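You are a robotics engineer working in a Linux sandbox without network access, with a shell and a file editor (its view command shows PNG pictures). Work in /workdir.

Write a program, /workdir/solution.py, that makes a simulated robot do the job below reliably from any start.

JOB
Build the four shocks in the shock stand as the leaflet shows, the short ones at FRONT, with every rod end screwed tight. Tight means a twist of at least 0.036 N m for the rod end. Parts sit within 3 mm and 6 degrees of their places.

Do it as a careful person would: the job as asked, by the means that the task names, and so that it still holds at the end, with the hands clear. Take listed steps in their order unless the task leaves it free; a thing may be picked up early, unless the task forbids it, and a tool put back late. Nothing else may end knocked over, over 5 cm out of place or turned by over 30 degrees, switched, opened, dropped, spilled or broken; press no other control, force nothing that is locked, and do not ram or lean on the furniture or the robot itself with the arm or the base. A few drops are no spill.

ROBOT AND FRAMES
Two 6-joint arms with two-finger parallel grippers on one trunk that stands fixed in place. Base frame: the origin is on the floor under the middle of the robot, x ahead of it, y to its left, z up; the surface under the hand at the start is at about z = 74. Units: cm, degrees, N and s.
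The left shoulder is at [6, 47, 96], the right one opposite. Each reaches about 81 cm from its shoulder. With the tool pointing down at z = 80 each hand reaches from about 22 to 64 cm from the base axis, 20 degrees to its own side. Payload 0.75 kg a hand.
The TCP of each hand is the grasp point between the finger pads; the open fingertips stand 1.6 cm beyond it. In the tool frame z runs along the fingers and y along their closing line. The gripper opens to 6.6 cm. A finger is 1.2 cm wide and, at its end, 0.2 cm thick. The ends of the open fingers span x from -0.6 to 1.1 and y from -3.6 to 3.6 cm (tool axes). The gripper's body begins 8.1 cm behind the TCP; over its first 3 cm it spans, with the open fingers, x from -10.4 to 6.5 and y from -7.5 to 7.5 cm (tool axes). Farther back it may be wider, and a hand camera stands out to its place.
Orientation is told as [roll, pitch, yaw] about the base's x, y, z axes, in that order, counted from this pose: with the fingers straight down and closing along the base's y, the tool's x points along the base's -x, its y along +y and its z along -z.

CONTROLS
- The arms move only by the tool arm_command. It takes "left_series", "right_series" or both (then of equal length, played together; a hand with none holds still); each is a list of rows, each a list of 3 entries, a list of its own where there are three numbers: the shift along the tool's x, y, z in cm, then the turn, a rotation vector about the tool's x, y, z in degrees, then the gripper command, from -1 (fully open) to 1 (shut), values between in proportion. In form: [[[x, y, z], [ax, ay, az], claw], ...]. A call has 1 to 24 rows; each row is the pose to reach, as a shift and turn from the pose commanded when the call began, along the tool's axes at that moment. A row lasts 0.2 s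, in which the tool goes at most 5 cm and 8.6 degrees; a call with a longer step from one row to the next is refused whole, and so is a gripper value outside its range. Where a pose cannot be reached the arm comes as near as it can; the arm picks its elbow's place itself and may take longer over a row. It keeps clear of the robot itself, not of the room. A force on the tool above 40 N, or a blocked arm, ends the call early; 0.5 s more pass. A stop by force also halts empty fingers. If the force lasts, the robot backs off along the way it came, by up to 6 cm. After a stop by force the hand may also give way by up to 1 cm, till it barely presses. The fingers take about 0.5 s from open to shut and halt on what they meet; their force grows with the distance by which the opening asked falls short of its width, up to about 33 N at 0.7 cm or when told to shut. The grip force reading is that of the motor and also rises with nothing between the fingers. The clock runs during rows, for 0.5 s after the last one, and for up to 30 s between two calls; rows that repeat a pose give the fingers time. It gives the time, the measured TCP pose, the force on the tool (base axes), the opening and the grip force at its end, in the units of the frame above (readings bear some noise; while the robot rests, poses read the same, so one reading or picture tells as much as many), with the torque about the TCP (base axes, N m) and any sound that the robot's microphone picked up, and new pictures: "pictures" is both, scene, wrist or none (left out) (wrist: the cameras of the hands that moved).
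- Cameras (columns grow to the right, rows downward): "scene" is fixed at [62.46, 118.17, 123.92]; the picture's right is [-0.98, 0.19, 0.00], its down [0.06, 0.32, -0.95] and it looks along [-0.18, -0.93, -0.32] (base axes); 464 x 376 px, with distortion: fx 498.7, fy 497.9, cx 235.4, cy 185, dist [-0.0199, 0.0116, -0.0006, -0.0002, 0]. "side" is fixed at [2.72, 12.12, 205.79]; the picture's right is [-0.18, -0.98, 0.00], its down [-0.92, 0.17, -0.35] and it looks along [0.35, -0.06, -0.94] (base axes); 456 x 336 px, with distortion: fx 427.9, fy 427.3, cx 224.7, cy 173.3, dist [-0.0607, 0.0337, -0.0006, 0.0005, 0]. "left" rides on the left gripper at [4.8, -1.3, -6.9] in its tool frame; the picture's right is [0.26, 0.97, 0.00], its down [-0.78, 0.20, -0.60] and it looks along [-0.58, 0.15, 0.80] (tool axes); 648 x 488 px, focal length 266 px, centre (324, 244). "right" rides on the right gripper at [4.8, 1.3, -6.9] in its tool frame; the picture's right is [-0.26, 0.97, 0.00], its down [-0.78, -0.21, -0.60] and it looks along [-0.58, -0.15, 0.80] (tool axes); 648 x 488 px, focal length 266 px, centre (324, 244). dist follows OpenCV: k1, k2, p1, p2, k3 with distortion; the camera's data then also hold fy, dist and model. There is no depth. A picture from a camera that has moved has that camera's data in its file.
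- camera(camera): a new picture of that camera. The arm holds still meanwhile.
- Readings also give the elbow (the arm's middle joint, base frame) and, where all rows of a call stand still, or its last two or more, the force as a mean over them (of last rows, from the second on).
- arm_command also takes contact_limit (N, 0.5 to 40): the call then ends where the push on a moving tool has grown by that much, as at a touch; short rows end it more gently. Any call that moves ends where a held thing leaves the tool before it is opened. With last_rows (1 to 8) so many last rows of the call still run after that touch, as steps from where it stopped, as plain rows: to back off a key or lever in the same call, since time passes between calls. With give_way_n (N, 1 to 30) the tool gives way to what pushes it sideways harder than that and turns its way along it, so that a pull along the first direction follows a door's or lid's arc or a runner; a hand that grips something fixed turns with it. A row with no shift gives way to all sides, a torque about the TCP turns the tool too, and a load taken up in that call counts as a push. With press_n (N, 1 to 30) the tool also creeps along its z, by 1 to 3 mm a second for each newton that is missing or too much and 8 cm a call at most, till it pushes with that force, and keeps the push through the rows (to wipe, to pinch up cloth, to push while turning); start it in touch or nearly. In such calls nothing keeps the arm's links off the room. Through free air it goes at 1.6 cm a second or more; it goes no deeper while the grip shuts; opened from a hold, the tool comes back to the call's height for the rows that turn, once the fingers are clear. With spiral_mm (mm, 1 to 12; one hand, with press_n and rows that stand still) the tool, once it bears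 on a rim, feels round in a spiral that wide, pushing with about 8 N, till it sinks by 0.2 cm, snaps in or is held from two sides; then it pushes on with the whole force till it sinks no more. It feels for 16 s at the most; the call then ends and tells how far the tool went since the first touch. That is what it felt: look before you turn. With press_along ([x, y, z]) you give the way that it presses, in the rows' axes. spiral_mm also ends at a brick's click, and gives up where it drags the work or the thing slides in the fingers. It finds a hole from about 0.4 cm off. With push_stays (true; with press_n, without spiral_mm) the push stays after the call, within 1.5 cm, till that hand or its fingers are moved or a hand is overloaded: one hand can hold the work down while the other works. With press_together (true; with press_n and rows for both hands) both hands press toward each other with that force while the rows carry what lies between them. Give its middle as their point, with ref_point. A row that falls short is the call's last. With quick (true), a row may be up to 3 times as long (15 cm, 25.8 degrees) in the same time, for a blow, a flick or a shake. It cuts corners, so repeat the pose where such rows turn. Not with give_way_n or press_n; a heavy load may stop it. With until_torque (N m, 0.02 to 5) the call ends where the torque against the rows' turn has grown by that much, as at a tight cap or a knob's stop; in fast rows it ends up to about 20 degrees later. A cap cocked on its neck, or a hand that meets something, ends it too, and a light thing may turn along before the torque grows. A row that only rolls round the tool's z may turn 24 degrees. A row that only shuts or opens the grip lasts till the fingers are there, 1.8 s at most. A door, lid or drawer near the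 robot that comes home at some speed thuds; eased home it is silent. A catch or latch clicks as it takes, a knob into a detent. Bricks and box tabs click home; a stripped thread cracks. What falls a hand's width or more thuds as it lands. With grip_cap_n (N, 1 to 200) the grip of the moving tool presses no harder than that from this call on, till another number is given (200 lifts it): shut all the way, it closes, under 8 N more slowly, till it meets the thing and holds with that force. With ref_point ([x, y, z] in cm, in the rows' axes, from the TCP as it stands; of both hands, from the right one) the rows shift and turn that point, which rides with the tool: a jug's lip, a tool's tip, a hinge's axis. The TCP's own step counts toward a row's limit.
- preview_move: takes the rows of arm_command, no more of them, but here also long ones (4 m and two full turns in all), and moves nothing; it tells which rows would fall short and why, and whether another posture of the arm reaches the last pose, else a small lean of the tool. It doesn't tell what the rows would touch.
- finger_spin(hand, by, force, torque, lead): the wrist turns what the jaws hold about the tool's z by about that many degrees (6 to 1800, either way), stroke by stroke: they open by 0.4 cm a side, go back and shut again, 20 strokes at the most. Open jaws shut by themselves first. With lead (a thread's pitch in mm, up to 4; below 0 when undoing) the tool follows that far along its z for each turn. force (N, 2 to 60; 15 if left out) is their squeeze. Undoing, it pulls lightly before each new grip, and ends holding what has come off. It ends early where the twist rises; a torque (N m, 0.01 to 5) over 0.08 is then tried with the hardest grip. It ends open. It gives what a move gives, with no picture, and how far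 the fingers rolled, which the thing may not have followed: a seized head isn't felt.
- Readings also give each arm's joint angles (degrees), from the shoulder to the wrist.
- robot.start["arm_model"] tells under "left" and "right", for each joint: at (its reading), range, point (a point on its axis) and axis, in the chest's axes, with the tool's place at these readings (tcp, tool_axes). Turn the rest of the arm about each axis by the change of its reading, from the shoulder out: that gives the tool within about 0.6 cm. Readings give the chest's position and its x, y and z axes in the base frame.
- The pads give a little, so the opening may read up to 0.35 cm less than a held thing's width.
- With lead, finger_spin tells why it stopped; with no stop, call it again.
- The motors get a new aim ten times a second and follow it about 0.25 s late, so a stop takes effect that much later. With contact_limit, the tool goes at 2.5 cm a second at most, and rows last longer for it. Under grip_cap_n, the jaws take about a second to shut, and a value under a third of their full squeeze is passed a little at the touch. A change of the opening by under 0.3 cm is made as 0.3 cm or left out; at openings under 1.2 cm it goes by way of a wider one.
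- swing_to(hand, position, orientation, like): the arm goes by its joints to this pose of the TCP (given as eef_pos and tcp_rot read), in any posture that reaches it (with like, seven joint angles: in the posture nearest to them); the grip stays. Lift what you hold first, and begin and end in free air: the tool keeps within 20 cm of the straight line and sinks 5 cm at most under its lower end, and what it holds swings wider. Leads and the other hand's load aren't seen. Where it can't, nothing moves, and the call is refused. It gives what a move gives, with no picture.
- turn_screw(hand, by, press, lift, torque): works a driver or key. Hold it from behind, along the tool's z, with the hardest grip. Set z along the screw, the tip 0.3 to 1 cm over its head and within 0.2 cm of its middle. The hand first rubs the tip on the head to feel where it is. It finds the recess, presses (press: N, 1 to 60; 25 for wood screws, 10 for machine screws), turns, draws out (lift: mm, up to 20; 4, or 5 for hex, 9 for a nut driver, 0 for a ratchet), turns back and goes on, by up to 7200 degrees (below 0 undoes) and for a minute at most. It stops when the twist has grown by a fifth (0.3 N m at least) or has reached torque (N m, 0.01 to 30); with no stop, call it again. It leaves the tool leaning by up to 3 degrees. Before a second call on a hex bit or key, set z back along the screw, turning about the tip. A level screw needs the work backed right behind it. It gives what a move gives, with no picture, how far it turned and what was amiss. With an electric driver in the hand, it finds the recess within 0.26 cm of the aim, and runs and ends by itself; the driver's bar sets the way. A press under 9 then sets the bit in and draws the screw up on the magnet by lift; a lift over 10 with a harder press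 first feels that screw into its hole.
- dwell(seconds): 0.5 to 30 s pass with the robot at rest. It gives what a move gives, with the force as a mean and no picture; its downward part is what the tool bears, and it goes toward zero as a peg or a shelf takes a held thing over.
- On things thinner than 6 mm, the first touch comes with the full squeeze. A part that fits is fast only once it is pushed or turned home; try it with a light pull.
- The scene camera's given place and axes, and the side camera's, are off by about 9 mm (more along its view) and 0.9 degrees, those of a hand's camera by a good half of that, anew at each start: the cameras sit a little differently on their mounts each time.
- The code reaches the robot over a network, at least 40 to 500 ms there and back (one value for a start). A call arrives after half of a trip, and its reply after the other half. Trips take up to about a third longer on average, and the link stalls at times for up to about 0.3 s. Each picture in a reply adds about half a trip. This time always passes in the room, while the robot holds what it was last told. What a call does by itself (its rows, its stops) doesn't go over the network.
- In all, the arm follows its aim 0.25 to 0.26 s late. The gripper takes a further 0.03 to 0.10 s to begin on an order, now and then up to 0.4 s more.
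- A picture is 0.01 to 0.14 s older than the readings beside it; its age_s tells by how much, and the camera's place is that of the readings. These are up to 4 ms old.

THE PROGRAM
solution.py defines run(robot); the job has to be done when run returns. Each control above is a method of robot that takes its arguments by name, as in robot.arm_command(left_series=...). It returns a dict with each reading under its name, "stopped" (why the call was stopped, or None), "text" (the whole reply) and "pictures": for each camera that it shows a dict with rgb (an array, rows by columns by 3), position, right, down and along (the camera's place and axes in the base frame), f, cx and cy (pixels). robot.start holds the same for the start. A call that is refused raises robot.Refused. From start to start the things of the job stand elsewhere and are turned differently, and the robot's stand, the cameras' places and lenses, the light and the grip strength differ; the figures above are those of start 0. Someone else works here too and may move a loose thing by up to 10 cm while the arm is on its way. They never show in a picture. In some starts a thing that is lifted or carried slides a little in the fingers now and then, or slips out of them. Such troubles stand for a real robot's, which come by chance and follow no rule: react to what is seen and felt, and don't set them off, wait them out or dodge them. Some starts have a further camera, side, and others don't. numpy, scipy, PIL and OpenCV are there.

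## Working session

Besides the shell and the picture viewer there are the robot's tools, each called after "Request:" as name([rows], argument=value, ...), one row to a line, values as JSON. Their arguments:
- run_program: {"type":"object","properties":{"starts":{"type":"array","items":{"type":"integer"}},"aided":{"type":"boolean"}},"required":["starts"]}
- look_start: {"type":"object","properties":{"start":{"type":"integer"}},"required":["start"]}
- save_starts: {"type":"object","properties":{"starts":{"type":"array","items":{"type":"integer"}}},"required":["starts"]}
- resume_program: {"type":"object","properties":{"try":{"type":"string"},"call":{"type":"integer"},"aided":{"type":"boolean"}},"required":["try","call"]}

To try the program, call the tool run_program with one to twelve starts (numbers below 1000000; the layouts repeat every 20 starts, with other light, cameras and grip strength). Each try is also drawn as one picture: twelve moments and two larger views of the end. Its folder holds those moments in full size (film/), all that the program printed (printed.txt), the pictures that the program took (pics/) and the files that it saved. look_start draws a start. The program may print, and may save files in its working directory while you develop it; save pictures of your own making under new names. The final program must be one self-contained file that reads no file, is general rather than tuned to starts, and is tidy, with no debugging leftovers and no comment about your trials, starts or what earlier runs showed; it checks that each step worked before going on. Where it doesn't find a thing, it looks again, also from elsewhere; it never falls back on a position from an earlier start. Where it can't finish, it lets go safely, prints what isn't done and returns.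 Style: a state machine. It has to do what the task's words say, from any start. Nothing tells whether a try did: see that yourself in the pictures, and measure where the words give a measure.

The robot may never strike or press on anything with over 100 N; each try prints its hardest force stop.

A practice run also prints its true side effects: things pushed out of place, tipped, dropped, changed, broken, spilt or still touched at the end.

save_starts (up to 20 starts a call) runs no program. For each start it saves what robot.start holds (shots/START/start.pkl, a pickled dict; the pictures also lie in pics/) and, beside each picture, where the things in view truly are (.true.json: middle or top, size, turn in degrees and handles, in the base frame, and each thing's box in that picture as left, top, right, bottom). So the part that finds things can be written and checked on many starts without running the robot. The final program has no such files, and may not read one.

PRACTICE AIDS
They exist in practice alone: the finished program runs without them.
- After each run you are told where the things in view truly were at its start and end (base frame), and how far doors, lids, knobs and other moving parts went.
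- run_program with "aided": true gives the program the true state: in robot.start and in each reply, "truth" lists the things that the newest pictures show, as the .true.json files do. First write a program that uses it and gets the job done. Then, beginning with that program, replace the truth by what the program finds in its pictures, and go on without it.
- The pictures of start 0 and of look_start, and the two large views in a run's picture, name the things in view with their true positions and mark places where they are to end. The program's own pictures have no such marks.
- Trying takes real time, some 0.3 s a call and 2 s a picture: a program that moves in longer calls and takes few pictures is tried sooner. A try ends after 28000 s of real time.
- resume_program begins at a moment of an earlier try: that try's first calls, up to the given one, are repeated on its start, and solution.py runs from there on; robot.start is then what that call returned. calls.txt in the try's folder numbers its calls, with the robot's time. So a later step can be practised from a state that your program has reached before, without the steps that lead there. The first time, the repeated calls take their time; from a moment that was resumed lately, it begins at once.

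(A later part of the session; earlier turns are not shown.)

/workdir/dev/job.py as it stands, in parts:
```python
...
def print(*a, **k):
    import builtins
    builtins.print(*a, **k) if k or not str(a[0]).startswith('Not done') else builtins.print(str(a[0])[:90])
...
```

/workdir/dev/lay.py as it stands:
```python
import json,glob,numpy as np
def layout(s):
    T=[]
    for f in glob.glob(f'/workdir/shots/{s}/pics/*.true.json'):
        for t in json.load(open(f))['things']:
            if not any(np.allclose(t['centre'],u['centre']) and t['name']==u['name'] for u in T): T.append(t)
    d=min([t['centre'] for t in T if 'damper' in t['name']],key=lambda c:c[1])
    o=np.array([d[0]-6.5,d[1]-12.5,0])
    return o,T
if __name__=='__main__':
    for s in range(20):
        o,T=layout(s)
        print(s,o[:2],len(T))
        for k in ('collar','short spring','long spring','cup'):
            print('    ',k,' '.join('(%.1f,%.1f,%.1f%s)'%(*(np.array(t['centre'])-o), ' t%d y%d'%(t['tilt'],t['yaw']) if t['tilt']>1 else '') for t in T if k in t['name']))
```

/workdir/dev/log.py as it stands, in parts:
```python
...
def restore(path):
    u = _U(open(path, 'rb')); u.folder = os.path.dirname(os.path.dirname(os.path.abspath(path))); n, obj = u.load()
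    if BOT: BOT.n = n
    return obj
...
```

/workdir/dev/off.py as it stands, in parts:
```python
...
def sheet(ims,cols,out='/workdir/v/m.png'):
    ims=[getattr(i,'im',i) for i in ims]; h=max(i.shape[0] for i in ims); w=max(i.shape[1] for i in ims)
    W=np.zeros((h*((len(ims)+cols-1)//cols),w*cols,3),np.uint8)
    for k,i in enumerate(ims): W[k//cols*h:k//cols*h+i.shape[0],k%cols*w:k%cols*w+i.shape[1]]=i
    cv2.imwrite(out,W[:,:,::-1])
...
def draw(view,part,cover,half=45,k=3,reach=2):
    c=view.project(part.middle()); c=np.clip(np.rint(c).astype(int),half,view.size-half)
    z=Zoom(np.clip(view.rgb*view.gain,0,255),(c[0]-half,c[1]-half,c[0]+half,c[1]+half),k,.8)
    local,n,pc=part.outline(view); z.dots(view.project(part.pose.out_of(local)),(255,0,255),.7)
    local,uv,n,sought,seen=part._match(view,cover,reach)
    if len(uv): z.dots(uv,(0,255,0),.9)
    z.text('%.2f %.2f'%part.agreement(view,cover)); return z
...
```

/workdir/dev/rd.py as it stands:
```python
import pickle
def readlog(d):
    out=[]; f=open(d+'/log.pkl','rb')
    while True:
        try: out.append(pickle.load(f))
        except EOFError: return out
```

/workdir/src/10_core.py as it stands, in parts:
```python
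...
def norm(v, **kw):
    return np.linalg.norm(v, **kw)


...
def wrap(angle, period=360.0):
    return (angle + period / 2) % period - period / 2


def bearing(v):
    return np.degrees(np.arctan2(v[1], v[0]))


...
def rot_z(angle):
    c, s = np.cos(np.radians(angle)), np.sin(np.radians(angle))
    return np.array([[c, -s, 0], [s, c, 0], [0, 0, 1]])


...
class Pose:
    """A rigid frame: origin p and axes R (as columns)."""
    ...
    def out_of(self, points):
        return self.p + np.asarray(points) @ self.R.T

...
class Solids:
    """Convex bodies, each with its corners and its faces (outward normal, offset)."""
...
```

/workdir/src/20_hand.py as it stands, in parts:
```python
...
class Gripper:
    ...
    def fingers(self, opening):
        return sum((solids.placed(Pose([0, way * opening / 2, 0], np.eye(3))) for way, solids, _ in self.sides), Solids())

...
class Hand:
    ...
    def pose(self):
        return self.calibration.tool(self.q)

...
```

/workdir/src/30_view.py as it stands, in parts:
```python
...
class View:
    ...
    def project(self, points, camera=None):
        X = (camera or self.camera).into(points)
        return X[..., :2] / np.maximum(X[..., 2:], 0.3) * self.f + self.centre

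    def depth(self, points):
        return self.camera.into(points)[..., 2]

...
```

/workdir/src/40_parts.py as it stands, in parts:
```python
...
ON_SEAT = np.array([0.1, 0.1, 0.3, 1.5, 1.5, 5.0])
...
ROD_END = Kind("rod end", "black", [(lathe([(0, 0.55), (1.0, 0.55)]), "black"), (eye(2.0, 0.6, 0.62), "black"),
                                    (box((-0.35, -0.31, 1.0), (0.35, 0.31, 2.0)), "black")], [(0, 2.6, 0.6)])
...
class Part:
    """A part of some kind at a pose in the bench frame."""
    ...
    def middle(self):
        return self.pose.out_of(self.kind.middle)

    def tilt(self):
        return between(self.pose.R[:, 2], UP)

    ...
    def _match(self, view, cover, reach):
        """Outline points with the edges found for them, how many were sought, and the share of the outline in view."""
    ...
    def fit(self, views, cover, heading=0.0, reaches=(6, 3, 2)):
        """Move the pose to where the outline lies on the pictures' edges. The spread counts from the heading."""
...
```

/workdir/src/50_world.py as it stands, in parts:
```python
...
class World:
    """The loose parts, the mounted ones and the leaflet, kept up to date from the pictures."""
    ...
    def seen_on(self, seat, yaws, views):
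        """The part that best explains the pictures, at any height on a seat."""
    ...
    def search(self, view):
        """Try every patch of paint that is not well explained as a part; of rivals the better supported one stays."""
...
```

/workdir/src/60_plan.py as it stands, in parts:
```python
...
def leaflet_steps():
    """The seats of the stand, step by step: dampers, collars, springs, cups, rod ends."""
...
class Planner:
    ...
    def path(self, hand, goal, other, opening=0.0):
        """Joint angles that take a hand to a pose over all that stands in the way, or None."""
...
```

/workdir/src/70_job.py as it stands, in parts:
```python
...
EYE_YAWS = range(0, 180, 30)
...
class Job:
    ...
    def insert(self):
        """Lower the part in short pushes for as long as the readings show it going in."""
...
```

View /workdir/v/m.png

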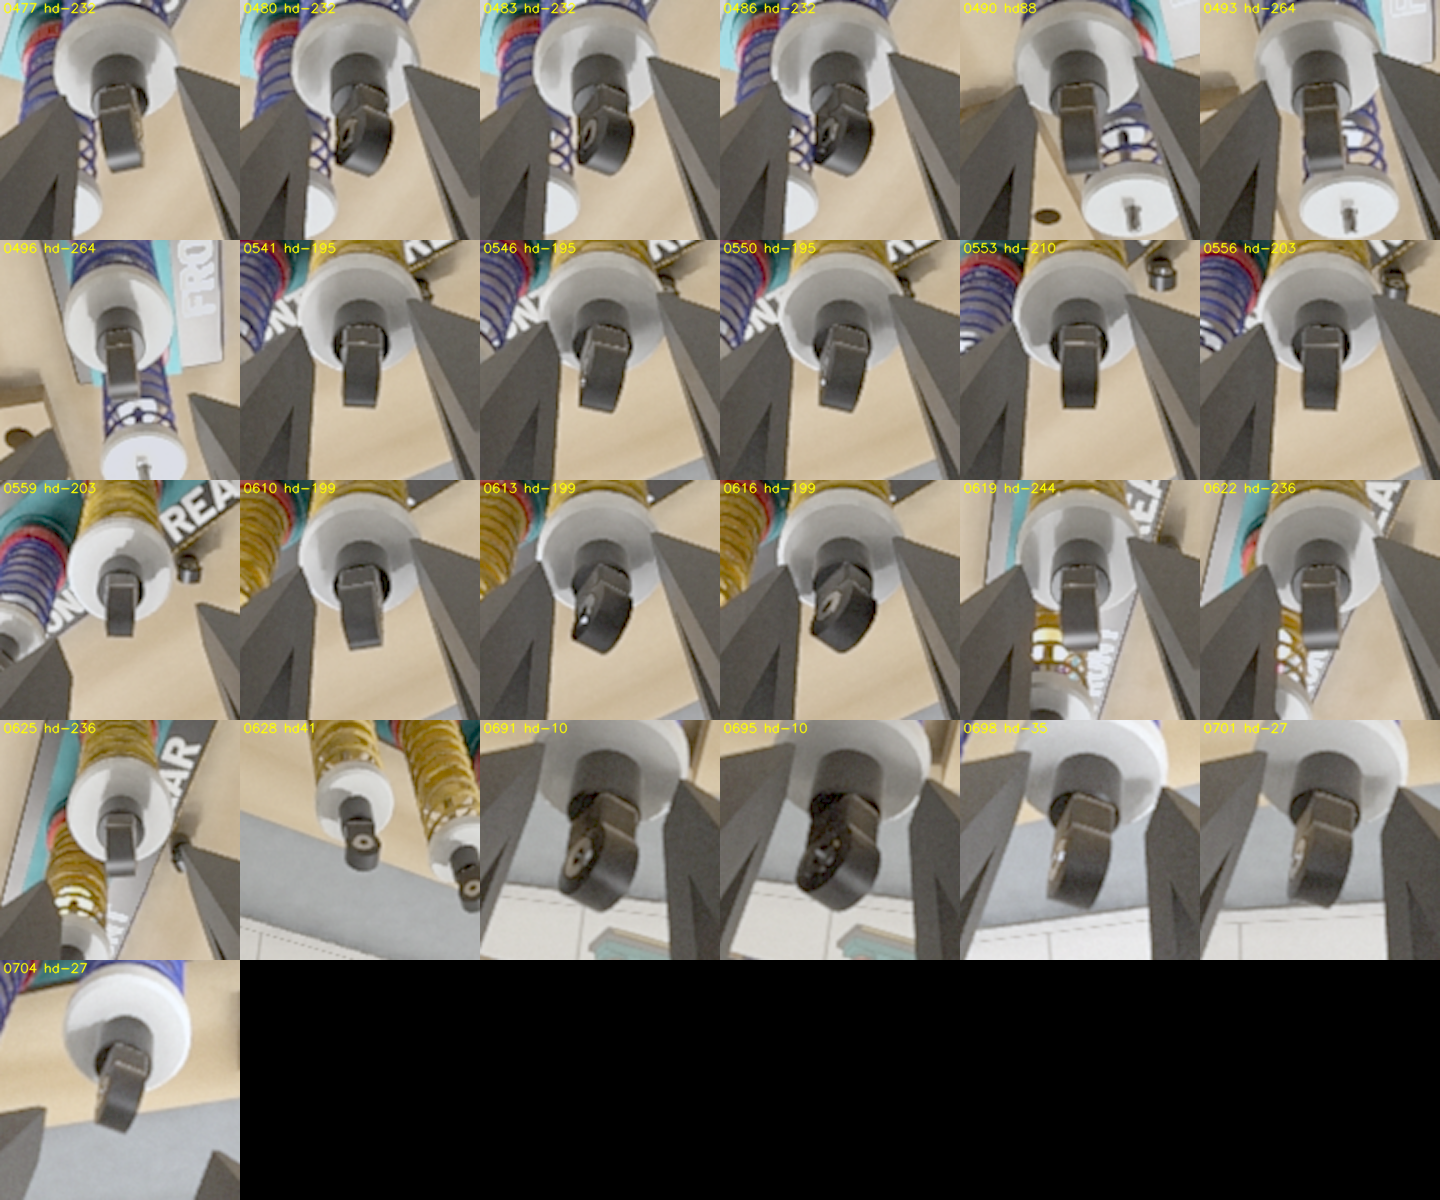

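```bash
cd /workdir && cat > dev/t_eye2.py <<'E'
exec(open('/workdir/dev/off.py').read())
ims=[]
for d,ns in (('019_start64',(472,486,532,541,591,605)),('019_start67',(477,483,541,616,691,695))):
  for n in ns:
    part,views,cover=restore(f'/workdir/runs/{d}/ck/{n:04d}_eye.pkl'); v=views[-1]
    z=draw(v,part,Solids(),40,4); ims.append(z); print(n,part.pose.p,bearing(part.pose.R[:,0]),part.tilt(),v.depth(part.middle()),part.spread)
sheet(ims,4)
E
python3 dev/t_eye2.py
```

```text
472 [ 0.02  2.36 85.71] 90.65772692423495 0.2103524620260181 9.867475672459138 [0.1 0.1 0.3 1.5 1.5 5. ]
486 [ 0.05  2.37 85.75] 30.09973610723911 0.6197646381361894 9.772043992208552 [0.1 0.1 0.3 1.5 1.5 5. ]
532 [ 0.02  2.37 85.69] 119.71235264369766 0.10687111871998588 9.914049185724494 [0.1 0.1 0.3 1.5 1.5 5. ]
541 [-0.01  2.43 85.74] 89.91951024789495 0.003984251149250871 9.744014915964875 [0.1 0.1 0.3 1.5 1.5 5. ]
591 [ 0.03 -2.42 87.33] 123.44858545151952 0.5999939400944272 9.925146060771853 [0.1 0.1 0.3 1.5 1.5 5. ]
605 [ 0.09 -2.47 87.46] 149.74684605883482 0.23978228494819726 9.707781545539522 [0.1 0.1 0.3 1.5 1.5 5. ]
477 [ 0.07  2.37 85.75] 122.38066924371132 0.34438597369880286 10.300758035433894 [0.1 0.1 0.3 1.5 1.5 5. ]
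483 [ 0.03  2.39 85.69] 90.43763922902052 0.7618063240841256 10.315327437055021 [0.1 0.1 0.3 1.5 1.5 5. ]
541 [ 0.06 -2.37 87.31] 149.8632770789839 0.2295525911922899 10.221932522334965 [0.1 0.1 0.3 1.5 1.5 5. ]
616 [ 0.07 -7.23 87.38] 117.03660327234644 0.8659988847941056 9.775493440207846 [0.1 0.1 0.3 1.5 1.5 5. ]
691 [ 0.02  7.2  85.66] 149.59019986124594 0.45069126139908416 8.119161283801978 [0.1 0.1 0.3 1.5 1.5 5. ]
695 [ 0.04  7.14 85.68] 143.67686535638808 0.9885391670722159 8.082808932336427 [0.1 0.1 0.3 1.5 1.5 5. ]
```

View /workdir/v/m.png

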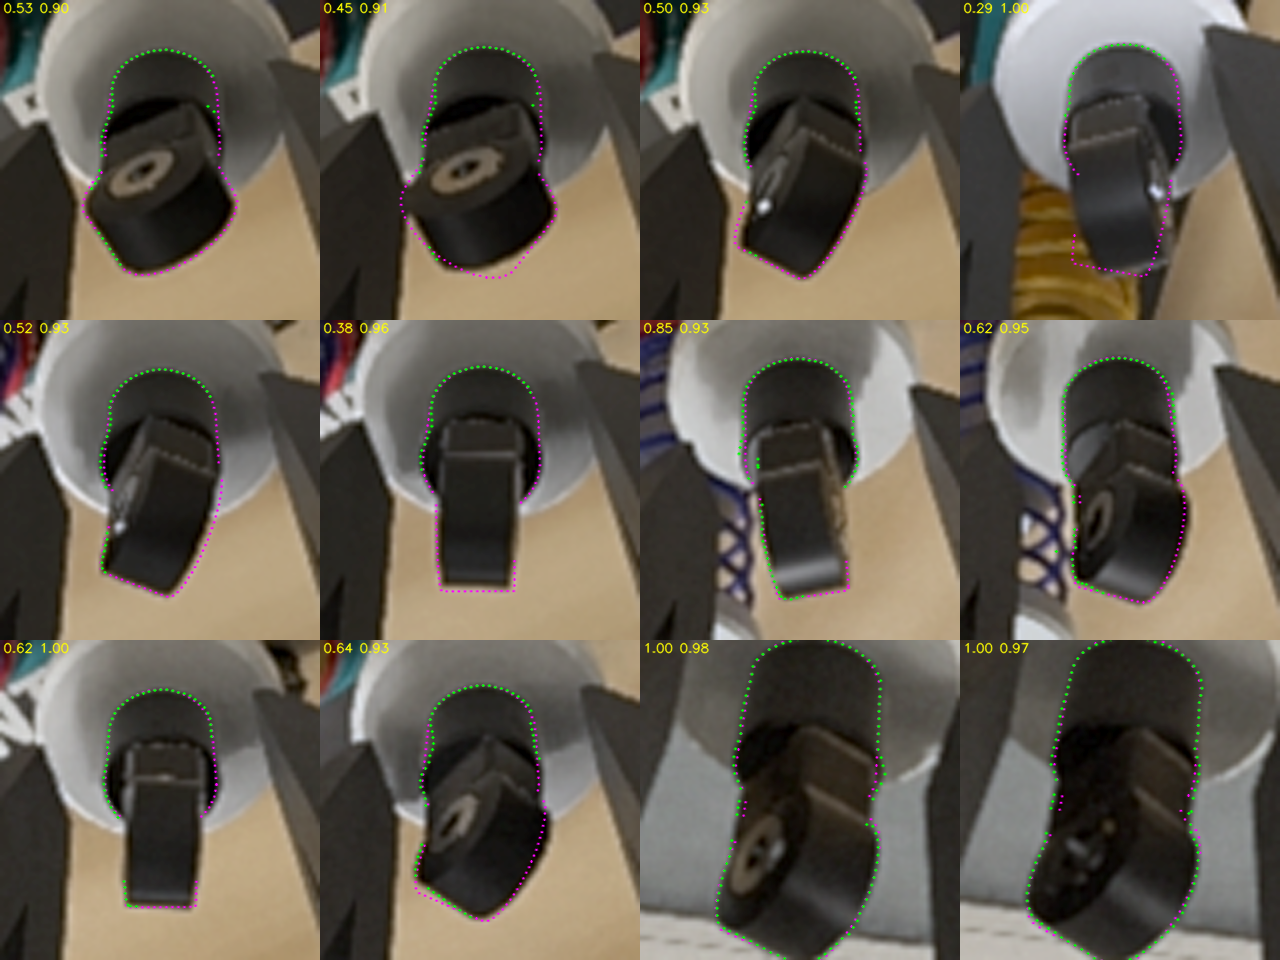

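```bash
cd /workdir && cat > dev/t_eye2.py <<'E'
exec(open('/workdir/dev/off.py').read())
seats=leaflet_steps()[-1]; ims=[]
for d in ('019_start64','019_start67','019_start61','019_start66'):
  print(d); last=None
  for f in sorted(glob.glob(f'/workdir/runs/{d}/ck/*_eye.pkl')):
    part,views,cover=restore(f); v=views[-1]
    if v.depth(part.middle())>11.5: continue
    seat=min(seats,key=lambda s:norm(s.xy-part.pose.p[:2]))
    v.fingers[:]=False; w=World(); t=time.process_time(); p=w.seen_on(seat,EYE_YAWS,[v])
    if seat is not last: print('\n  ',seat.name[-1],end=': '); last=seat
    print('%.0f(%.2f %.2f)'%(bearing(p.pose.R[:,0])%180,p.support,p.pose.p[2]-seat.seated),end=' ')
    z=draw(v,p,Solids(),40,2); ims.append(z)
  print(time.process_time()-t)
sheet(ims[14:],9)
E
python3 dev/t_eye2.py
```

```text
019_start64

   2: 90(0.83 -0.21) 89(0.83 -0.20) 88(0.83 -0.17) 89(0.82 -0.23) 88(0.80 -0.13) 88(0.83 -0.20) 88(0.81 -0.10) 88(0.79 -0.07) 88(0.82 -0.16) 88(0.80 -0.09) 87(0.78 -0.11) 88(0.80 -0.17) 87(0.78 -0.12) 86(0.82 -0.20) 87(0.77 -0.09) 86(0.71 -0.21) 122(0.85 -0.18) 121(0.80 -0.23) 120(0.85 -0.12) 124(0.84 -0.12) 
   3: 125(0.86 -0.09) 125(0.84 -0.01) 118(0.82 -0.12) 148(0.88 -0.07) 147(0.82 -0.06) 144(0.84 -0.06) 149(0.86 -0.06) 
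   4: 118(0.85 -0.05) 115(0.84 -0.05) 113(0.79 -0.05) 118(0.89 -0.06) 
   1: 87(0.86 -0.17) 60(0.87 -0.19) 122(0.85 -0.22) 124(0.88 -0.22) 147(0.85 -0.14) 144(0.87 -0.13) 0.075067298
019_start67

   2: 123(0.86 -0.12) 89(0.88 -0.06) 89(0.87 -0.07) 86(0.85 -0.12) 84(0.81 -0.12) 87(0.75 -0.09) 
   3: 148(0.91 -0.04) 147(0.86 -0.05) 130(0.84 -0.13) 130(0.89 -0.09) 145(0.90 -0.08) 
   4: 153(0.90 0.03) 118(0.90 -0.12) 111(0.88 -0.12) 97(0.74 -0.06) 115(0.84 -0.08) 
   1: 150(0.90 -0.19) 144(0.89 -0.17) 142(0.90 -0.14) 148(0.86 -0.12) 148(0.89 -0.13) 0.07424075900000027
019_start61

   2: 146(0.87 -0.19) 120(0.88 -0.18) 57(0.89 -0.19) 118(0.90 -0.16) 119(0.90 -0.13) 118(0.87 -0.01) 
   3: 150(0.88 0.01) 144(0.85 -0.04) 146(0.90 -0.10) 154(0.85 -0.10) 
   1: 124(0.87 -0.10) 116(0.88 -0.09) 121(0.87 -0.01) 126(0.85 -0.14) 124(0.81 0.07) 0.06873581700000031
019_start66

   4: 127(0.88 -0.03) 120(0.91 0.01) 117(0.86 0.06) 123(0.90 -0.03) 121(0.84 0.16) 
   3: 141(0.90 -0.03) 118(0.91 0.01) 113(0.82 -0.06) 119(0.85 0.02) 120(0.80 0.14) 
   2: 129(0.89 -0.08) 111(0.85 -0.12) 113(0.90 -0.11) 112(0.90 -0.03) 111(0.72 -0.11) 115(0.76 -0.08) 116(0.78 0.09) 0.07246890799999939
```

View /workdir/v/m.png

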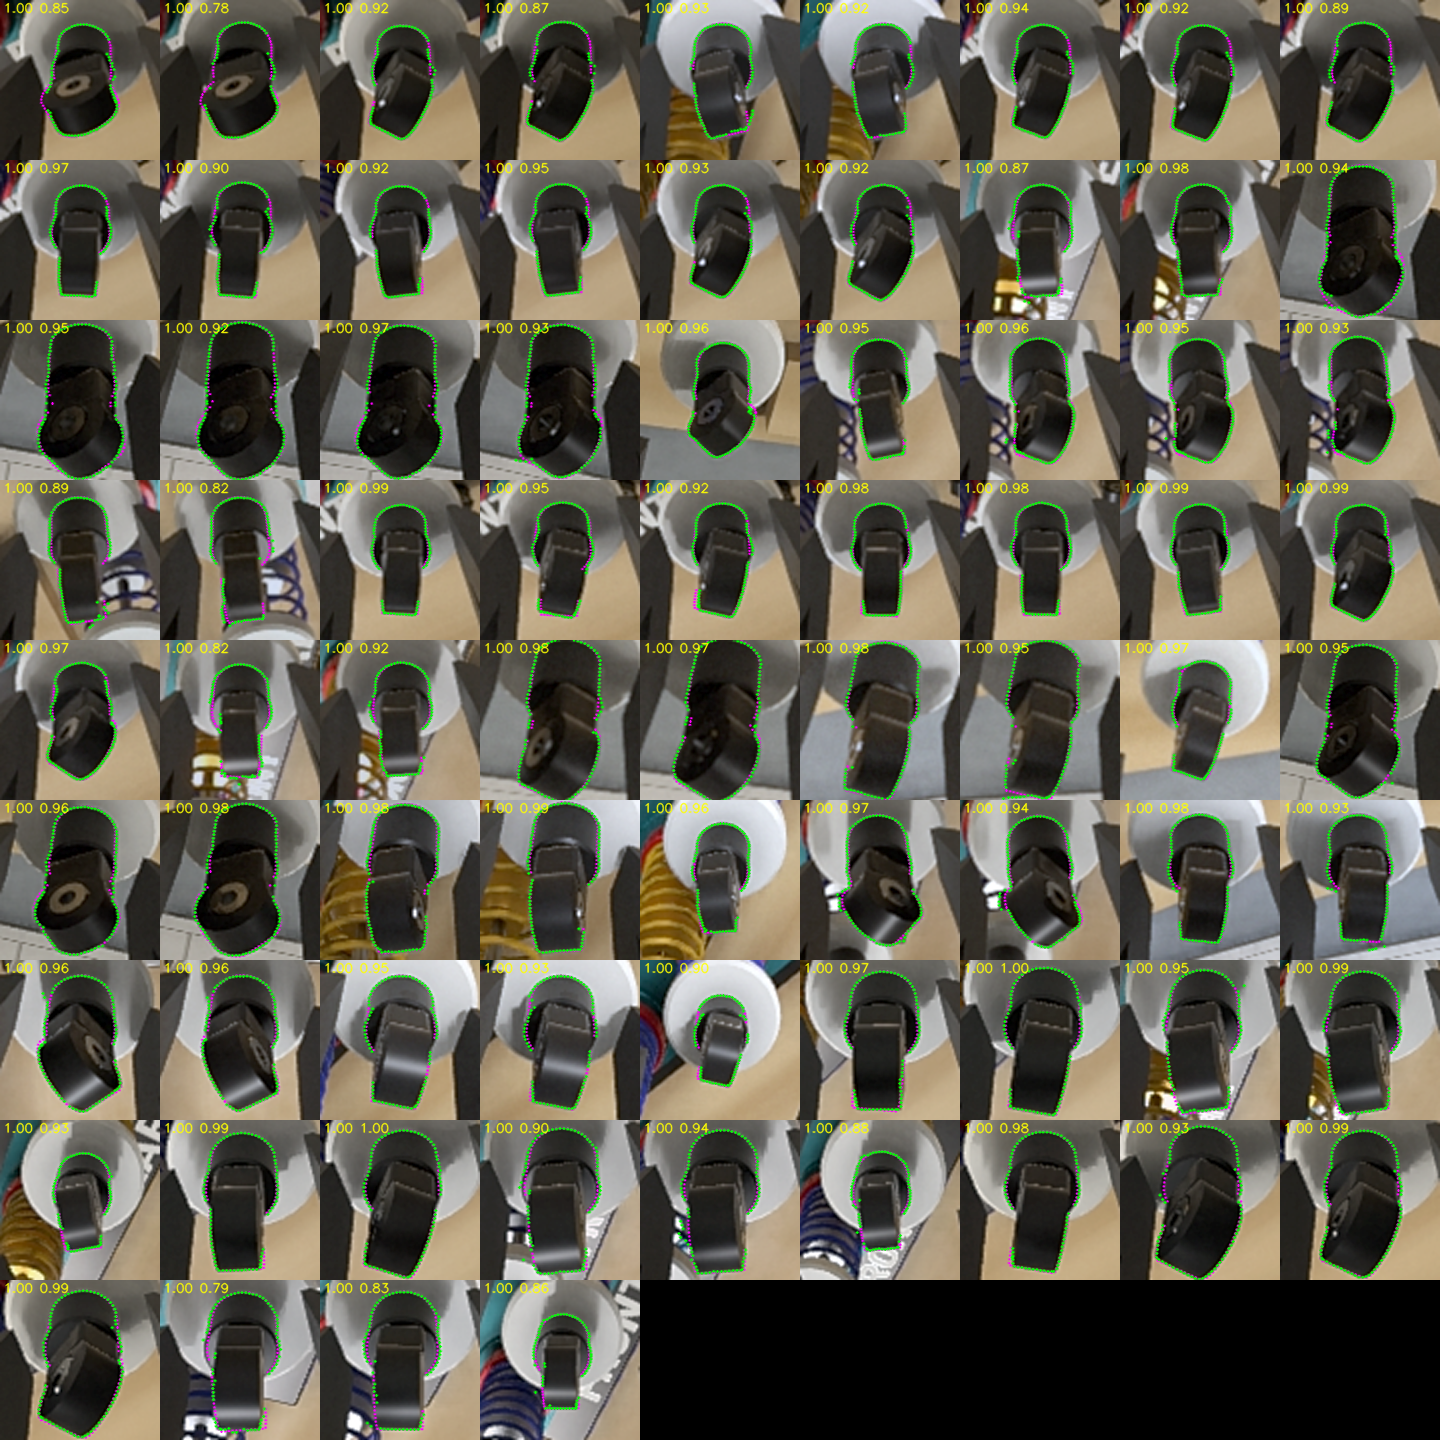

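```bash
cd /workdir && cat > dev/t_eye2.py <<'E'
exec(open('/workdir/dev/off.py').read())
seats=leaflet_steps()[-1]; ims=[]
ON_SEAT[5]=20
for d in ('019_start64','019_start67','019_start61','019_start66'):
  print(d); last=None
  for f in sorted(glob.glob(f'/workdir/runs/{d}/ck/*_eye.pkl')):
    part,views,cover=restore(f); v=views[-1]
    if v.depth(part.middle())>11.5: continue
    seat=min(seats,key=lambda s:norm(s.xy-part.pose.p[:2]))
    v.fingers[:]=False; w=World(); t=time.process_time(); p=w.seen_on(seat,EYE_YAWS,[v])
    res=[]
    for y in range(0,180,20):
        q=Part(ROD_END,Pose(p.pose.p,rot_z(y)),ON_SEAT); q.fit([v],Solids(),reaches=(4,3,2,2,1.5))
        local, uv, normal, sought, seen = q._match(v, Solids(), 2)
        r = ((v.project(q.pose.out_of(local)) - uv) * normal).sum(1)
        res.append(((1/(1+(r/0.7)**2)).sum()/sought,bearing(q.pose.R[:,0])%180))
    res.sort(reverse=True); alt=next((x for x in res if abs(wrap(x[1]-res[0][1],180))>20),(0,0))
    if seat is not last: print('\n  ',seat.name[-1],end=': '); last=seat
    print('%.0f|%.0f(%.2f)'%(bearing(p.pose.R[:,0])%180,res[0][1],res[0][0]-alt[0]),end=' ')
  print(time.process_time()-t)
E
python3 dev/t_eye2.py
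```

```text
019_start64

   2: 90|90(0.16) 87|88(0.14) 87|85(0.16) 88|86(0.15) 86|84(0.16) 87|86(0.15) 84|85(0.16) 83|83(0.15) 84|84(0.15) 87|84(0.14) 82|82(0.15) 88|83(0.14) 82|82(0.15) 84|82(0.17) 83|82(0.16) 80|82(0.15) 123|123(0.28) 121|121(0.28) 126|119(0.15) 124|125(0.26) 
   3: 126|126(0.27) 125|126(0.25) 117|118(0.30) 149|149(0.31) 142|142(0.32) 140|144(0.31) 149|150(0.29) 
   4: 118|118(0.26) 114|113(0.28) 111|111(0.22) 109|117(0.26) 
   1: 130|137(0.05) 130|134(0.08) 126|126(0.08) 129|129(0.11) 144|141(0.08) 140|142(0.14) 0.11446291400000064
019_start67

   2: 123|123(0.29) 84|86(0.18) 86|86(0.14) 85|85(0.14) 80|81(0.13) 86|86(0.15) 
   3: 147|146(0.35) 136|136(0.31) 136|135(0.32) 133|133(0.33) 138|138(0.33) 
   4: 155|154(0.31) 116|117(0.27) 108|108(0.22) 100|101(0.20) 113|113(0.24) 
   1: 149|149(0.21) 141|141(0.18) 140|140(0.29) 148|147(0.06) 148|147(0.22) 0.11426767399999971
019_start61

   2: 143|144(0.15) 124|120(0.01) 55|120(0.05) 118|118(0.15) 119|119(0.28) 118|119(0.22) 
   3: 149|149(0.14) 141|140(0.15) 145|146(0.26) 167|168(0.22) 
   1: 124|124(0.23) 115|115(0.23) 120|120(0.27) 127|127(0.22) 128|128(0.25) 0.10724983100000074
019_start66

   4: 133|133(0.32) 120|120(0.33) 118|116(0.24) 124|124(0.20) 126|127(0.14) 
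   3: 139|139(0.34) 117|116(0.36) 112|112(0.17) 122|120(0.22) 119|119(0.09) 
   2: 131|131(0.34) 108|108(0.26) 111|112(0.27) 109|109(0.26) 106|106(0.15) 108|112(0.12) 114|112(0.15) 0.10989310199999913
```

```bash
cd /workdir && for s in 66 67; do grep -n -B5 -A6 "left the tool" runs/019_start$s/log.txt | cut -c1-210; echo; done | head -70; python3 - <<'E'
import sys; sys.path.insert(0,'/workdir/dev')
from rd import readlog
for s in (66,67):
  for n,name,kw,r in readlog('/workdir/runs/019_start%d'%s):
    if isinstance(r,dict) and r.get('stopped') and 'left the tool' in r['stopped']: print(n,len(kw.get('left_series') or kw.get('right_series')),[round(x[2],2) for x in kw.get('left_series') or kw.get('right_series')],r['text'][:330].replace('\n',' | '))
E
```

```text
867-[552 1046] == choose
868-[552 1046] == run_down
869-[553 1052]    move l 18 to [-10.86  63.86 104.06] miss [-0.14  0.03 -0.01] dq [ 0.08 -0.31  0.36 -0.21 -0.14 -0.  ] F [-1.3, 0.0, -2.1] T [0.06, -0.1, 0.03] op 6.6 0.0 
870-[555 1059]    move r 26 to [-0.27 -2.26 92.75] miss [ 0.03  0.03 -0.09] dq [-0.01  0.08  0.03  0.05 -0.16 -0.22] F [6.8, 4.3, 0.5] T [-0.03, -0.07, -0.02] op 2.18 0.1 
871-[556 1061]    move r 5 to [-0.27 -2.26 89.25] miss [-0.13 -0.04 -0.01] dq [ 0.03 -0.1   0.19  0.02  0.15 -0.02] F [-5.5, -4.6, -1.3] T [0.09, -0.04, 0.01] op 2.18 0.1 
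872:[568 1123] stopped: stopped in row 8 (right hand): the held thing left the tool; the commanded pose is now the measured one
873:[568 1123] SETBACK the right arm stopped: stopped in row 8 (right hand): the held thing left the tool; the commanded pose is now the measured one
874-[568 1123] == recover
875-[569 1124]    opening r 1.75 -> 1.75 0.0 
876-[570 1126]    move r 4 to [ 0.54 -2.58 93.14] miss [ 0.02  0.01 -0.14] dq [ 0.    0.17 -0.03 -0.   -0.07 -0.1 ] F [0.9, 0.3, 0.1] T [-0.02, 0.13, -0.06] op 1.75 0.0 
877-[570 1126] == choose
878-[570 1126] == run_down
879-[573 1135]    move r 31 to [-0.27 -2.26 92.75] miss [ 0.03 -0.05  0.05] dq [-0.08  0.05 -0.19  0.04  0.24 -0.34] F [0.1, -0.2, 0.1] T [0.08, -0.01, 0.0] op 2.14 0.1 
--
966-[625 1206] == choose
967-[625 1206] == run_down
968-[626 1211]    move l 16 to [-10.85  63.87 104.04] miss [-0.15 -0.12 -0.01] dq [ 0.27 -0.26  0.31 -0.1  -0.03  0.04] F [-2.9, 0.5, -2.2] T [-0.03, -0.08, -0.12] op 6.6 0.1 
969-[628 1219]    move r 27 to [-0.28  2.52 91.2 ] miss [0.07 0.06 0.07] dq [-0.05  0.23 -0.54  0.17  0.31 -0.25] F [3.6, 3.4, 0.4] T [-0.07, 0.07, -0.02] op 2.18 0.2 
970-[629 1221]    move r 5 to [-0.28  2.52 87.7 ] miss [-0.14 -0.14 -0.04] dq [-0.03 -0.17  0.39 -0.01  0.12  0.14] F [-6.2, -5.3, -1.7] T [0.09, -0.01, 0.01] op 2.18 0.1 
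971:[640 1278] stopped: stopped in row 8 (right hand): the held thing left the tool; the commanded pose is now the measured one
972:[640 1278] SETBACK the right arm stopped: stopped in row 8 (right hand): the held thing left the tool; the commanded pose is now the measured one
973-[640 1278] == recover
974-[641 1278]    opening r 1.8199999999999998 -> 1.82 0.1 
975-[642 1280]    move r 4 to [ 0.56  2.07 91.82] miss [-0.03  0.04 -0.25] dq [ 0.03  0.43 -0.32  0.07  0.27 -0.04] F [-7.0, -4.7, -2.2] T [-0.02, -0.11, -0.07] op 1.82 0.1 
976-[642 1280] == choose
977-[642 1280] == run_down
978-[645 1289]    move r 31 to [-0.28  2.52 91.2 ] miss [-0.03 -0.12  0.03] dq [-0.06 -0.28  0.45 -0.08 -0.19 -0.25] F [0.9, 1.5, 0.0] T [-0.13, 0.07, 0.01] op 2.23 0.2 

913-[587 1076] == choose
914-[587 1076] == run_down
915-[588 1082]    move l 19 to [ -5.84  53.95 104.13] miss [ 0.01  0.06 -0.07] dq [ 0.12  0.05  0.09 -0.39 -0.11  0.13] F [3.1, 1.2, 1.2] T [0.02, -0.09, 0.01] op 6.58 0.0 
916-[590 1089]    move r 26 to [-0.28 -7.1  92.75] miss [-0.08  0.04  0.06] dq [ 0.04 -0.2   0.23  0.13 -0.17  0.05] F [5.1, 5.5, 1.3] T [-0.09, 0.05, -0.01] op 2.18 0.1 
917-[591 1091]    move r 5 to [-0.28 -7.1  89.25] miss [-0.01  0.03  0.02] dq [ 0.06  0.04 -0.12 -0.07  0.13  0.08] F [-2.4, -0.7, -1.3] T [0.02, -0.1, -0.03] op 2.18 0.1 
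918:[603 1152] stopped: stopped in row 8 (right hand): the held thing left the tool; the commanded pose is now the measured one
919:[603 1152] SETBACK the right arm stopped: stopped in row 8 (right hand): the held thing left the tool; the commanded pose is now the measured one
920-[603 1152] == recover
921-[604 1153]    opening r 1.8 -> 1.81 0.0 
922-[605 1155]    move r 4 to [ 0.31 -7.21 93.31] miss [-0.   -0.09 -0.28] dq [-0.02  0.2   0.2  -0.12 -0.11 -0.01] F [-0.8, -0.7, -2.1] T [-0.04, 0.13, 0.03] op 1.81 0.0 
923-[605 1155] == choose
924-[605 1155] == run_down
925-[608 1164]    move r 31 to [-0.28 -7.1  92.75] miss [-0.05 -0.01 -0.09] dq [-0.03  0.08  0.04  0.16  0.07 -0.14] F [-4.9, -4.0, -1.2] T [0.07, -0.09, -0.05] op 2.2 0.0 

568 24 [0.77, 0.77, 0.77, 0.77, 0.77, 0.77, 0.77, 0.77, 0.77, 0.77, 0.77, 0.77, 0.33, 0.33, 0.33, 0.33, 0.33, 0.33, 0.33, 0.33, 0.33, 0.33, 0.33, 0.33] t: 1122.9 | left_eef_pos: [39.13, 47.04, 103.94] | left_tcp_rot: [0.1, -0.2, -0.1] | left_contact_force: [-0.5, 0.0, -0.3] | left_torque: [0.01, -0.01, 0.03] | left_opening: 6.6 | left_finger_force: 0.1 | left_joint angles: [0.0, -5.3, 0.0, 100.1, -0.1, 85.0, -0.2] | left_elbow: [9.21, 47.0, 126.4] | right_eef_pos: [50.31, -19.37, 89.35] | right_tc
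640 24 [0.77, 0.77, 0.77, 0.77, 0.77, 0.77, 0.77, 0.77, 0.77, 0.77, 0.77, 0.77, 0.33, 0.33, 0.33, 0.33, 0.33, 0.33, 0.33, 0.33, 0.33, 0.33, 0.33, 0.33] t: 1277.5 | left_eef_pos: [39.14, 46.9, 103.87] | left_tcp_rot: [0.2, -0.1, 0.0] | left_contact_force: [-0.6, 0.3, -0.1] | left_torque: [0.05, -0.01, -0.04] | left_opening: 6.6 | left_finger_force: 0.0 | left_joint angles: [0.3, -5.2, 0.0, 100.1, -0.2, 85.0, 0.2] | left_elbow: [9.19, 47.02, 126.41] | right_eef_pos: [50.44, -14.69, 88.08] | right_tc
603 24 [0.77, 0.77, 0.77, 0.77, 0.77, 0.77, 0.77, 0.77, 0.77, 0.77, 0.77, 0.77, 0.33, 0.33, 0.33, 0.33, 0.33, 0.33, 0.33, 0.33, 0.33, 0.33, 0.33, 0.33] t: 1152.2 | left_eef_pos: [39.21, 47.02, 103.83] | left_tcp_rot: [0.4, -0.1, 0.0] | left_contact_force: [0.9, 0.2, 0.7] | left_torque: [0.0, 0.0, 0.0] | left_opening: 6.58 | left_finger_force: 0.0 | left_joint angles: [0.2, -5.1, 0.0, 100.1, -0.4, 84.9, 0.1] | left_elbow: [9.31, 46.99, 126.4] | right_eef_pos: [45.22, -13.57, 89.51] | right_tcp_rot:
```

```bash
cd /workdir && grep -H -E "SETBACK" runs/*/log.txt | grep -v -E "injected|no free way|left the tool" | sed -e 's/runs.//; s/.log.txt//' | cut -c1-150 | tail -n 50
```

```text
017_start0:[110 239] SETBACK a long damper slipped from the fingers
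017_start19:[63 139] SETBACK a long damper slipped from the fingers
017_start19:[79 174] SETBACK a short damper slipped from the fingers
017_start19:[97 207] SETBACK a short damper slipped from the fingers
017_start19:[112 240] SETBACK a short damper slipped from the fingers
017_start19:[127 284] SETBACK a short damper is not where it was
017_start19:[130 292] SETBACK a short damper is not where it was
017_start19:[132 298] SETBACK a short damper is not where it was
017_start19:[134 302] SETBACK a short damper is not where it was
017_start19:[136 306] SETBACK a short damper is not where it was
017_start19:[138 311] SETBACK a short damper is not where it was
017_start19:[176 386] SETBACK a short damper is not where it was
017_start3:[56 116] SETBACK a long damper slipped from the fingers
017_start3:[71 146] SETBACK a short damper slipped from the fingers
017_start3:[85 178] SETBACK a short damper slipped from the fingers
017_start5:[56 117] SETBACK a short damper slipped from the fingers
017_start5:[69 143] SETBACK a short damper slipped from the fingers
017_start5:[83 172] SETBACK a long damper slipped from the fingers
018_start43:[219 402] SETBACK the fingers missed a collar
018_start43:[224 416] SETBACK a collar is not where it was
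018_start43:[495 874] SETBACK a cup will not go in
018_start43:[495 874] SETBACK there is no place to put a cup down
018_start43:[581 976] SETBACK a cup will not go in
018_start43:[581 976] SETBACK there is no place to put a cup down
018_start43:[663 1072] SETBACK a cup will not go in
018_start43:[663 1072] SETBACK there is no place to put a cup down
018_start43:[663 1072] SETBACK there is no place to put a cup down
018_start43:[744 1168] SETBACK a cup will not go in
018_start43:[744 1168] SETBACK there is no place to put a cup down
018_start43:[827 1267] SETBACK a cup will not go in
018_start43:[827 1267] SETBACK there is no place to put a cup down
018_start43:[827 1267] SETBACK there is no place to put a cup down
018_start55:[182 341] SETBACK the right arm stopped: it is out of reach
018_start55:[205 384] SETBACK the fingers missed a collar
018_start55:[229 430] SETBACK a collar is not where it was
018_start55:[448 784] SETBACK a cup will not go in
018_start55:[510 855] SETBACK a cup will not go in
018_start55:[575 927] SETBACK a cup will not go in
018_start55:[638 1003] SETBACK a cup will not go in
018_start55:[911 1630] SETBACK a rod end did not stay in its place
018_start59:[56 125] SETBACK a long damper slipped from the fingers
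018_start59:[178 360] SETBACK a long damper cannot be taken as planned
019_start61:[403 797] SETBACK a rod end slipped from the fingers
019_start64:[238 526] SETBACK the fingers missed a collar
019_start64:[243 539] SETBACK a collar is not where it was
019_start64:[427 933] SETBACK a rod end slipped from the fingers
019_start66:[462 860] SETBACK a rod end slipped from the fingers
019_start67:[432 751] SETBACK a rod end slipped from the fingers
019_start67:[635 1208] SETBACK a rod end cannot be taken as planned
019_start67:[639 1222] SETBACK a rod end cannot be taken as planned
```

```bash
cd /workdir && grep -H -E "DROP " runs/017*/log.txt | cut -c1-120; for f in runs/017_start0 runs/017_start3 runs/018_start59; do echo $f;  grep -B7 -A12 "slipped" $f/log.txt | head -24 | cut -c1-230; done; grep -l "left the tool" runs/*/log.txt
```

```text
runs/017_start0/log.txt:[54 125] DROP short damper at [ 6.55 18.18 90.2 ]
runs/017_start0/log.txt:[67 151] DROP short damper at [ 4.87 15.73 94.19]
runs/017_start0/log.txt:[108 236] DROP long damper at [ 1.04 -2.6  92.45]
runs/017_start19/log.txt:[61 136] DROP long damper at [ 6.   10.08 83.85]
runs/017_start19/log.txt:[95 204] DROP short damper at [ 3.68 19.65 79.98]
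runs/017_start3/log.txt:[54 114] DROP long damper at [ 6.31 10.   80.56]
runs/017_start3/log.txt:[69 144] DROP short damper at [ 4.55 10.77 82.55]
runs/017_start3/log.txt:[83 176] DROP short damper at [ 0.53  8.72 93.83]
runs/017_start5/log.txt:[54 115] DROP short damper at [ 6.44 29.17 93.52]
runs/017_start5/log.txt:[67 140] DROP short damper at [ 2.72 13.15 93.55]
runs/017_start5/log.txt:[81 170] DROP long damper at [ 0.73 -0.69 92.33]
runs/017_start0
[54 125]    move l 6 to [  6.8   17.75 100.02] miss [-0.05  0.16  0.14] dq [-0.09 -0.13 -0.07 -0.07  0.43 -0.03] F [1.4, -0.6, -0.8] T [0.06, 0.09, -0.06] op 0.27 32.7 
[54 125] DROP short damper at [ 6.55 18.18 90.2 ]
[55 126]    opening l 1.77 -> 1.77 0.0 
[56 128]    opening l 0.0 -> 0.0 25.8 
[56 128] SETBACK injected drop
[56 128] == recover
[56 128] == lose
[56 128] SETBACK a short damper slipped from the fingers
[57 129]    opening l 3.3 -> 3.3 0.1 
[57 129] == search
[58 131]    move l 4 to [ 4.96 19.15 94.35] miss [-0.1  -0.12  0.02] dq [ 0.17 -0.18  0.28 -0.01 -0.27 -0.08] F [9.1, -5.9, 1.4] T [0.13, 0.07, -0.08] op 6.6 0.1 
[59 131]    look l True 261 0.84 [ 0.01 -0.01 -0.01 -0.01  0.01  0.01]
[59 131]    loose [] TRUE []
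[59 131] == choose
[59 131] ROUTE left short damper [ 6.52 29.04 80.44] -> [0.  2.4] the short damper of shock 2 cost 1.4 lean 20 cpu 2.0
[59 131] == approach
[60 138]    move l 8 to [ 5.76 29.76 92.66] miss [-0.13 -0.18  0.15] dq [ 0.34 -0.22  0.   -0.29  0.16  0.73] F [-0.2, -0.9, -0.7] T [0.02, -0.09, 0.07] op 1.98 0.0 
[61 138]    look l True 172 0.80 [-0.01 -0.   -0.01  0.02  0.01  0.  ]
[61 138]    examine True short damper [ 6.52 29.04 80.45] yaw 90 tilt 0.2 [0.75 0.82] ['short damper [ 6.5 29.  80.4] y-65.0 t0']
[61 138] == pick
--
[67 151]    move l 14 to [  5.47  15.71 104.56] miss [-0.42 -0.2  -0.18] dq [ 0.39 -0.35  0.85  0.1  -0.21 -0.11] F [-5.3, 3.1, -5.0] T [-0.03, -0.13, -0.03] op 0.27 33.3 
[67 151] DROP short damper at [ 4.87 15.73 94.19]
[68 153]    opening l 1.77 -> 1.77 0.1 
runs/017_start3
[54 114]    move r 4 to [ 6.39 10.09 92.34] miss [ 0.02 -0.01 -0.06] dq [ 0.04 -0.    0.15 -0.24 -0.21  0.48] F [0.8, 0.2, -1.5] T [0.08, -0.11, -0.01] op 0.29 33.3 
[54 114] DROP long damper at [ 6.31 10.   80.56]
[55 116]    opening r 1.79 -> 1.76 0.1 
[56 116]    opening r 0.0 -> 0.0 25.6 
[56 116] SETBACK injected drop
[56 116] == recover
[56 116] == lose
[56 116] SETBACK a long damper slipped from the fingers
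[57 118]    opening r 3.3 -> 3.31 0.0 
[57 118] == search
[58 120]    move r 6 to [ 4.02  7.89 94.52] miss [-0.05 -0.11 -0.13] dq [-0.06  0.08  0.07  0.02  0.23 -0.04] F [-6.5, -5.5, -3.5] T [0.09, -0.07, -0.02] op 6.59 0.1 
[59 120]    look r True 111 0.89 [ 0.01  0.    0.   -0.   -0.02 -0.  ]
[59 120]    loose ['long spring [  4.28 -37.32  75.28] t90 y96 s3.4', 'long spring [ 15.08 -34.77  75.28] t90 y157 s2.0', 'short spring [13.82 -4.53 75.28] t90 y-3 s3.7'] TRUE ['short spring [13.9 -4.5 75.2] y-93.0 t90', 'long dam
[59 120] == choose
[59 120] ROUTE right short damper [ 6.5  18.03 80.45] -> [0.  2.4] the short damper of shock 2 cost 1.4 lean 30 cpu 6.4
[59 120] == approach
[60 130]    move r 6 to [ 5.31 16.83 92.45] miss [ 0.02  0.02 -0.06] dq [ 0.   -0.03  0.22 -0.02 -0.36 -0.06] F [7.7, 8.2, 0.5] T [-0.09, 0.1, 0.03] op 2.02 0.1 
[61 130]    look r False 15 1.00 [0. 0. 0. 0. 0. 0.]
[61 130]    examine True short damper [ 6.5  18.02 80.47] yaw 90 tilt 0.1 [0.74 0.76] ['short damper [ 6.5 18.  80.4] y-90.0 t0']
[61 130] == pick
--
[69 144]    move r 9 to [ 4.56 10.83 92.68] miss [ 0.04 -0.03 -0.15] dq [-0.08  0.22 -0.15  0.13  0.14 -0.33] F [1.9, 0.0, -1.7] T [0.1, -0.1, 0.09] op 0.29 33.1 
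[69 144] DROP short damper at [ 4.55 10.77 82.55]
[70 145]    opening r 1.79 -> 1.76 0.1 
runs/018_start59
[54 122]    move r 1 to [ 6.42 12.49 86.97] miss [-0.08 -0.03  0.03] dq [ 0.02 -0.41  0.76 -0.03 -0.42  0.3 ] F [-2.4, -1.9, -1.5] T [0.11, -0.07, -0.03] op 2.0 0.1 
[54 122]    settled r [-0.09 -0.03  0.03] [ 0.21 -0.12 -0.16]
[55 123]    opening r 0.0 -> 0.3 21.9 
[56 125] stopped: stopped in row 6 (right hand): the held thing left the tool; the commanded pose is now the measured one
[56 125] SETBACK the right arm stopped: stopped in row 6 (right hand): the held thing left the tool; the commanded pose is now the measured one
[56 125] == recover
[56 125] == lose
[56 125] SETBACK a long damper slipped from the fingers
[57 126]    opening r 3.3 -> 3.29 0.0 
[57 126] == search
[59 132]    move r 20 to [-10.8  -35.68 103.97] miss [ 0.17 -0.08  0.18] dq [-0.21  0.12 -0.48  0.1   0.08 -0.21] F [5.2, 0.2, 3.4] T [0.01, 0.09, 0.0] op 3.29 0.1 
[60 136]    move l 10 to [ 2.96 16.4  92.  ] miss [-0.03 -0.34 -0.06] dq [ 0.24  0.69 -1.18  0.01  0.42  0.04] F [4.7, -5.3, 0.7] T [0.03, 0.11, 0.11] op 6.59 0.1 
[61 136]    look l True 350 0.82 [-0. -0. -0. -0.  0.  0.]
[61 136]    loose ['long spring [ 14.23 -27.98  75.28] t90 y-2 s1.5'] TRUE ['long spring [ 14.2 -27.9  75.2] y88.0 t90']
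[61 136] == choose
[61 136] ROUTE left short damper [ 6.49 18.02 80.44] -> [0.  7.2] the short damper of shock 1 cost 3.4 lean 40 cpu 8.1
[61 136] == approach
[62 148]    move l 8 to [ 4.43 19.19 92.06] miss [ 0.16 -0.08  0.09] dq [ 0.06  0.18 -0.32 -0.69 -0.11  0.29] F [4.1, -2.8, 0.1] T [0.12, 0.08, -0.03] op 1.96 0.0 
[63 148]    look l True 76 0.95 [ 0. -0.  0. -0. -0.  0.]
[63 148]    examine True short damper [ 6.48 18.03 80.45] yaw 90 tilt 0.4 [0.71 0.81] ['short damper [ 6.5 18.  80.4] y-90.0 t0']
runs/012_start0/log.txt
runs/017_start19/log.txt
runs/018_start59/log.txt
runs/019_start66/log.txt
runs/019_start67/log.txt
```

```bash
cd /workdir && grep -B6 -A1 "stopped:.*left the tool" runs/017_start19/log.txt runs/012_start0/log.txt | grep -v SETBACK | sed -e 's/runs.//; s/.log.txt//' | cut -c1-240; grep -E "load (True|False)" runs/01[89]*/log.txt | python3 -c "
import sys,re,collections
R=collections.defaultdict(list)
for l in sys.stdin:
    m=re.search(r'slid \[(.*?)\]',l); v=[float(x) for x in m.group(1).split()]; R[l.split('/')[1]].append(v[2])
for k,v in R.items(): print(k,len(v),[x for x in v if abs(x)>.3])
"
```

```text
017_start19-[108 233]    move l 1 to [-7.23 20.52 76.49] miss [ 0.05 -0.01  0.14] dq [ 0.01 -0.06 -0.17  0.2   0.28 -0.43] F [-0.6, 0.9, -0.4] T [0.05, -0.01, 0.03] op 2.03 0.1 
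017_start19-[109 234]    move l 1 to [-7.23 20.52 76.49] miss [ 0.05 -0.08  0.14] dq [-0.01 -0.11 -0.01 -0.21 -0.09 -0.16] F [-0.8, 2.6, 1.0] T [-0.09, -0.03, -0.06] op 2.01 0.0 
017_start19-[109 234]    settled l [ 0.05 -0.09  0.14] [-0.32 -0.45 -0.62]
017_start19-[110 235]    opening l 0.0 -> 0.27 32.9 
017_start19-[111 237]    move l 4 to [-7.15 20.46 79.67] miss [-0.02  0.1  -0.14] dq [-0.01  0.08  0.21 -0.33 -0.05  0.28] F [1.2, -3.2, -2.5] T [-0.01, 0.07, -0.04] op 0.27 32.6 
017_start19-[111 237] == carry
017_start19:[112 240] stopped: stopped in row 6 (left hand): the held thing left the tool; the commanded pose is now the measured one
017_start19-[112 240] == recover
--
012_start0-[232 503]    move l 6 to [ 6.31 12.72 87.9 ] miss [0.12 0.07 0.  ] dq [-0.09  0.11 -0.33 -0.77  0.28  0.51] F [-1.0, 1.5, -1.9] T [-0.02, -0.12, 0.04] op 1.98 0.1 
012_start0-[233 504]    move l 1 to [ 6.32 12.71 87.9 ] miss [-0.06  0.05 -0.02] dq [ 0.   -0.04 -0.03 -0.58  0.26  0.39] F [-3.2, 1.8, -1.0] T [0.03, -0.07, -0.08] op 1.98 0.1 
012_start0-[233 504]    settled l [-0.06  0.06 -0.02] [ 0.33  0.42 -0.34]
012_start0-[234 506]    move l 1 to [ 6.33 12.71 86.99] miss [ 0.04 -0.04 -0.07] dq [ 0.01  0.14 -0.07  0.22 -0.1  -0.17] F [0.5, -0.4, -0.6] T [0.05, 0.13, -0.04] op 1.98 0.0 
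012_start0-[234 506]    settled l [ 0.04 -0.03 -0.07] [ 0.28  0.61 -0.23]
012_start0-[235 507]    opening l 0.0 -> 0.24 33.4 
012_start0:[236 510] stopped: stopped in row 6 (left hand): the held thing left the tool; the commanded pose is now the measured one
012_start0-[236 510] == recover
018_start42 30 [-0.31, -0.48, -0.78, -0.32, -0.35]
018_start43 71 [-0.44, -0.37, -0.52, -0.42, -0.35, -0.41, -0.38, -0.33, -0.35, -0.36, -0.38, -0.34, -0.38, -0.41, -0.38, -0.37, -0.33, -0.35, -0.34, -0.4, -0.32, -0.47, -0.36, -0.35, -0.36, -0.38, -0.56, -0.39, -0.38, -0.43, -0.41, -0.43, -0.4, -0.43, -0.42, -0.87, -0.39, -0.48, -0.41, -0.43, -0.47, -0.42, -0.42, -0.5, -0.4, -0.54, -0.41, -0.56, -0.42, -0.41]
018_start55 65 [-0.34]
018_start59 33 []
019_start61 26 []
019_start64 29 []
019_start66 27 [-0.38]
019_start67 26 []
```

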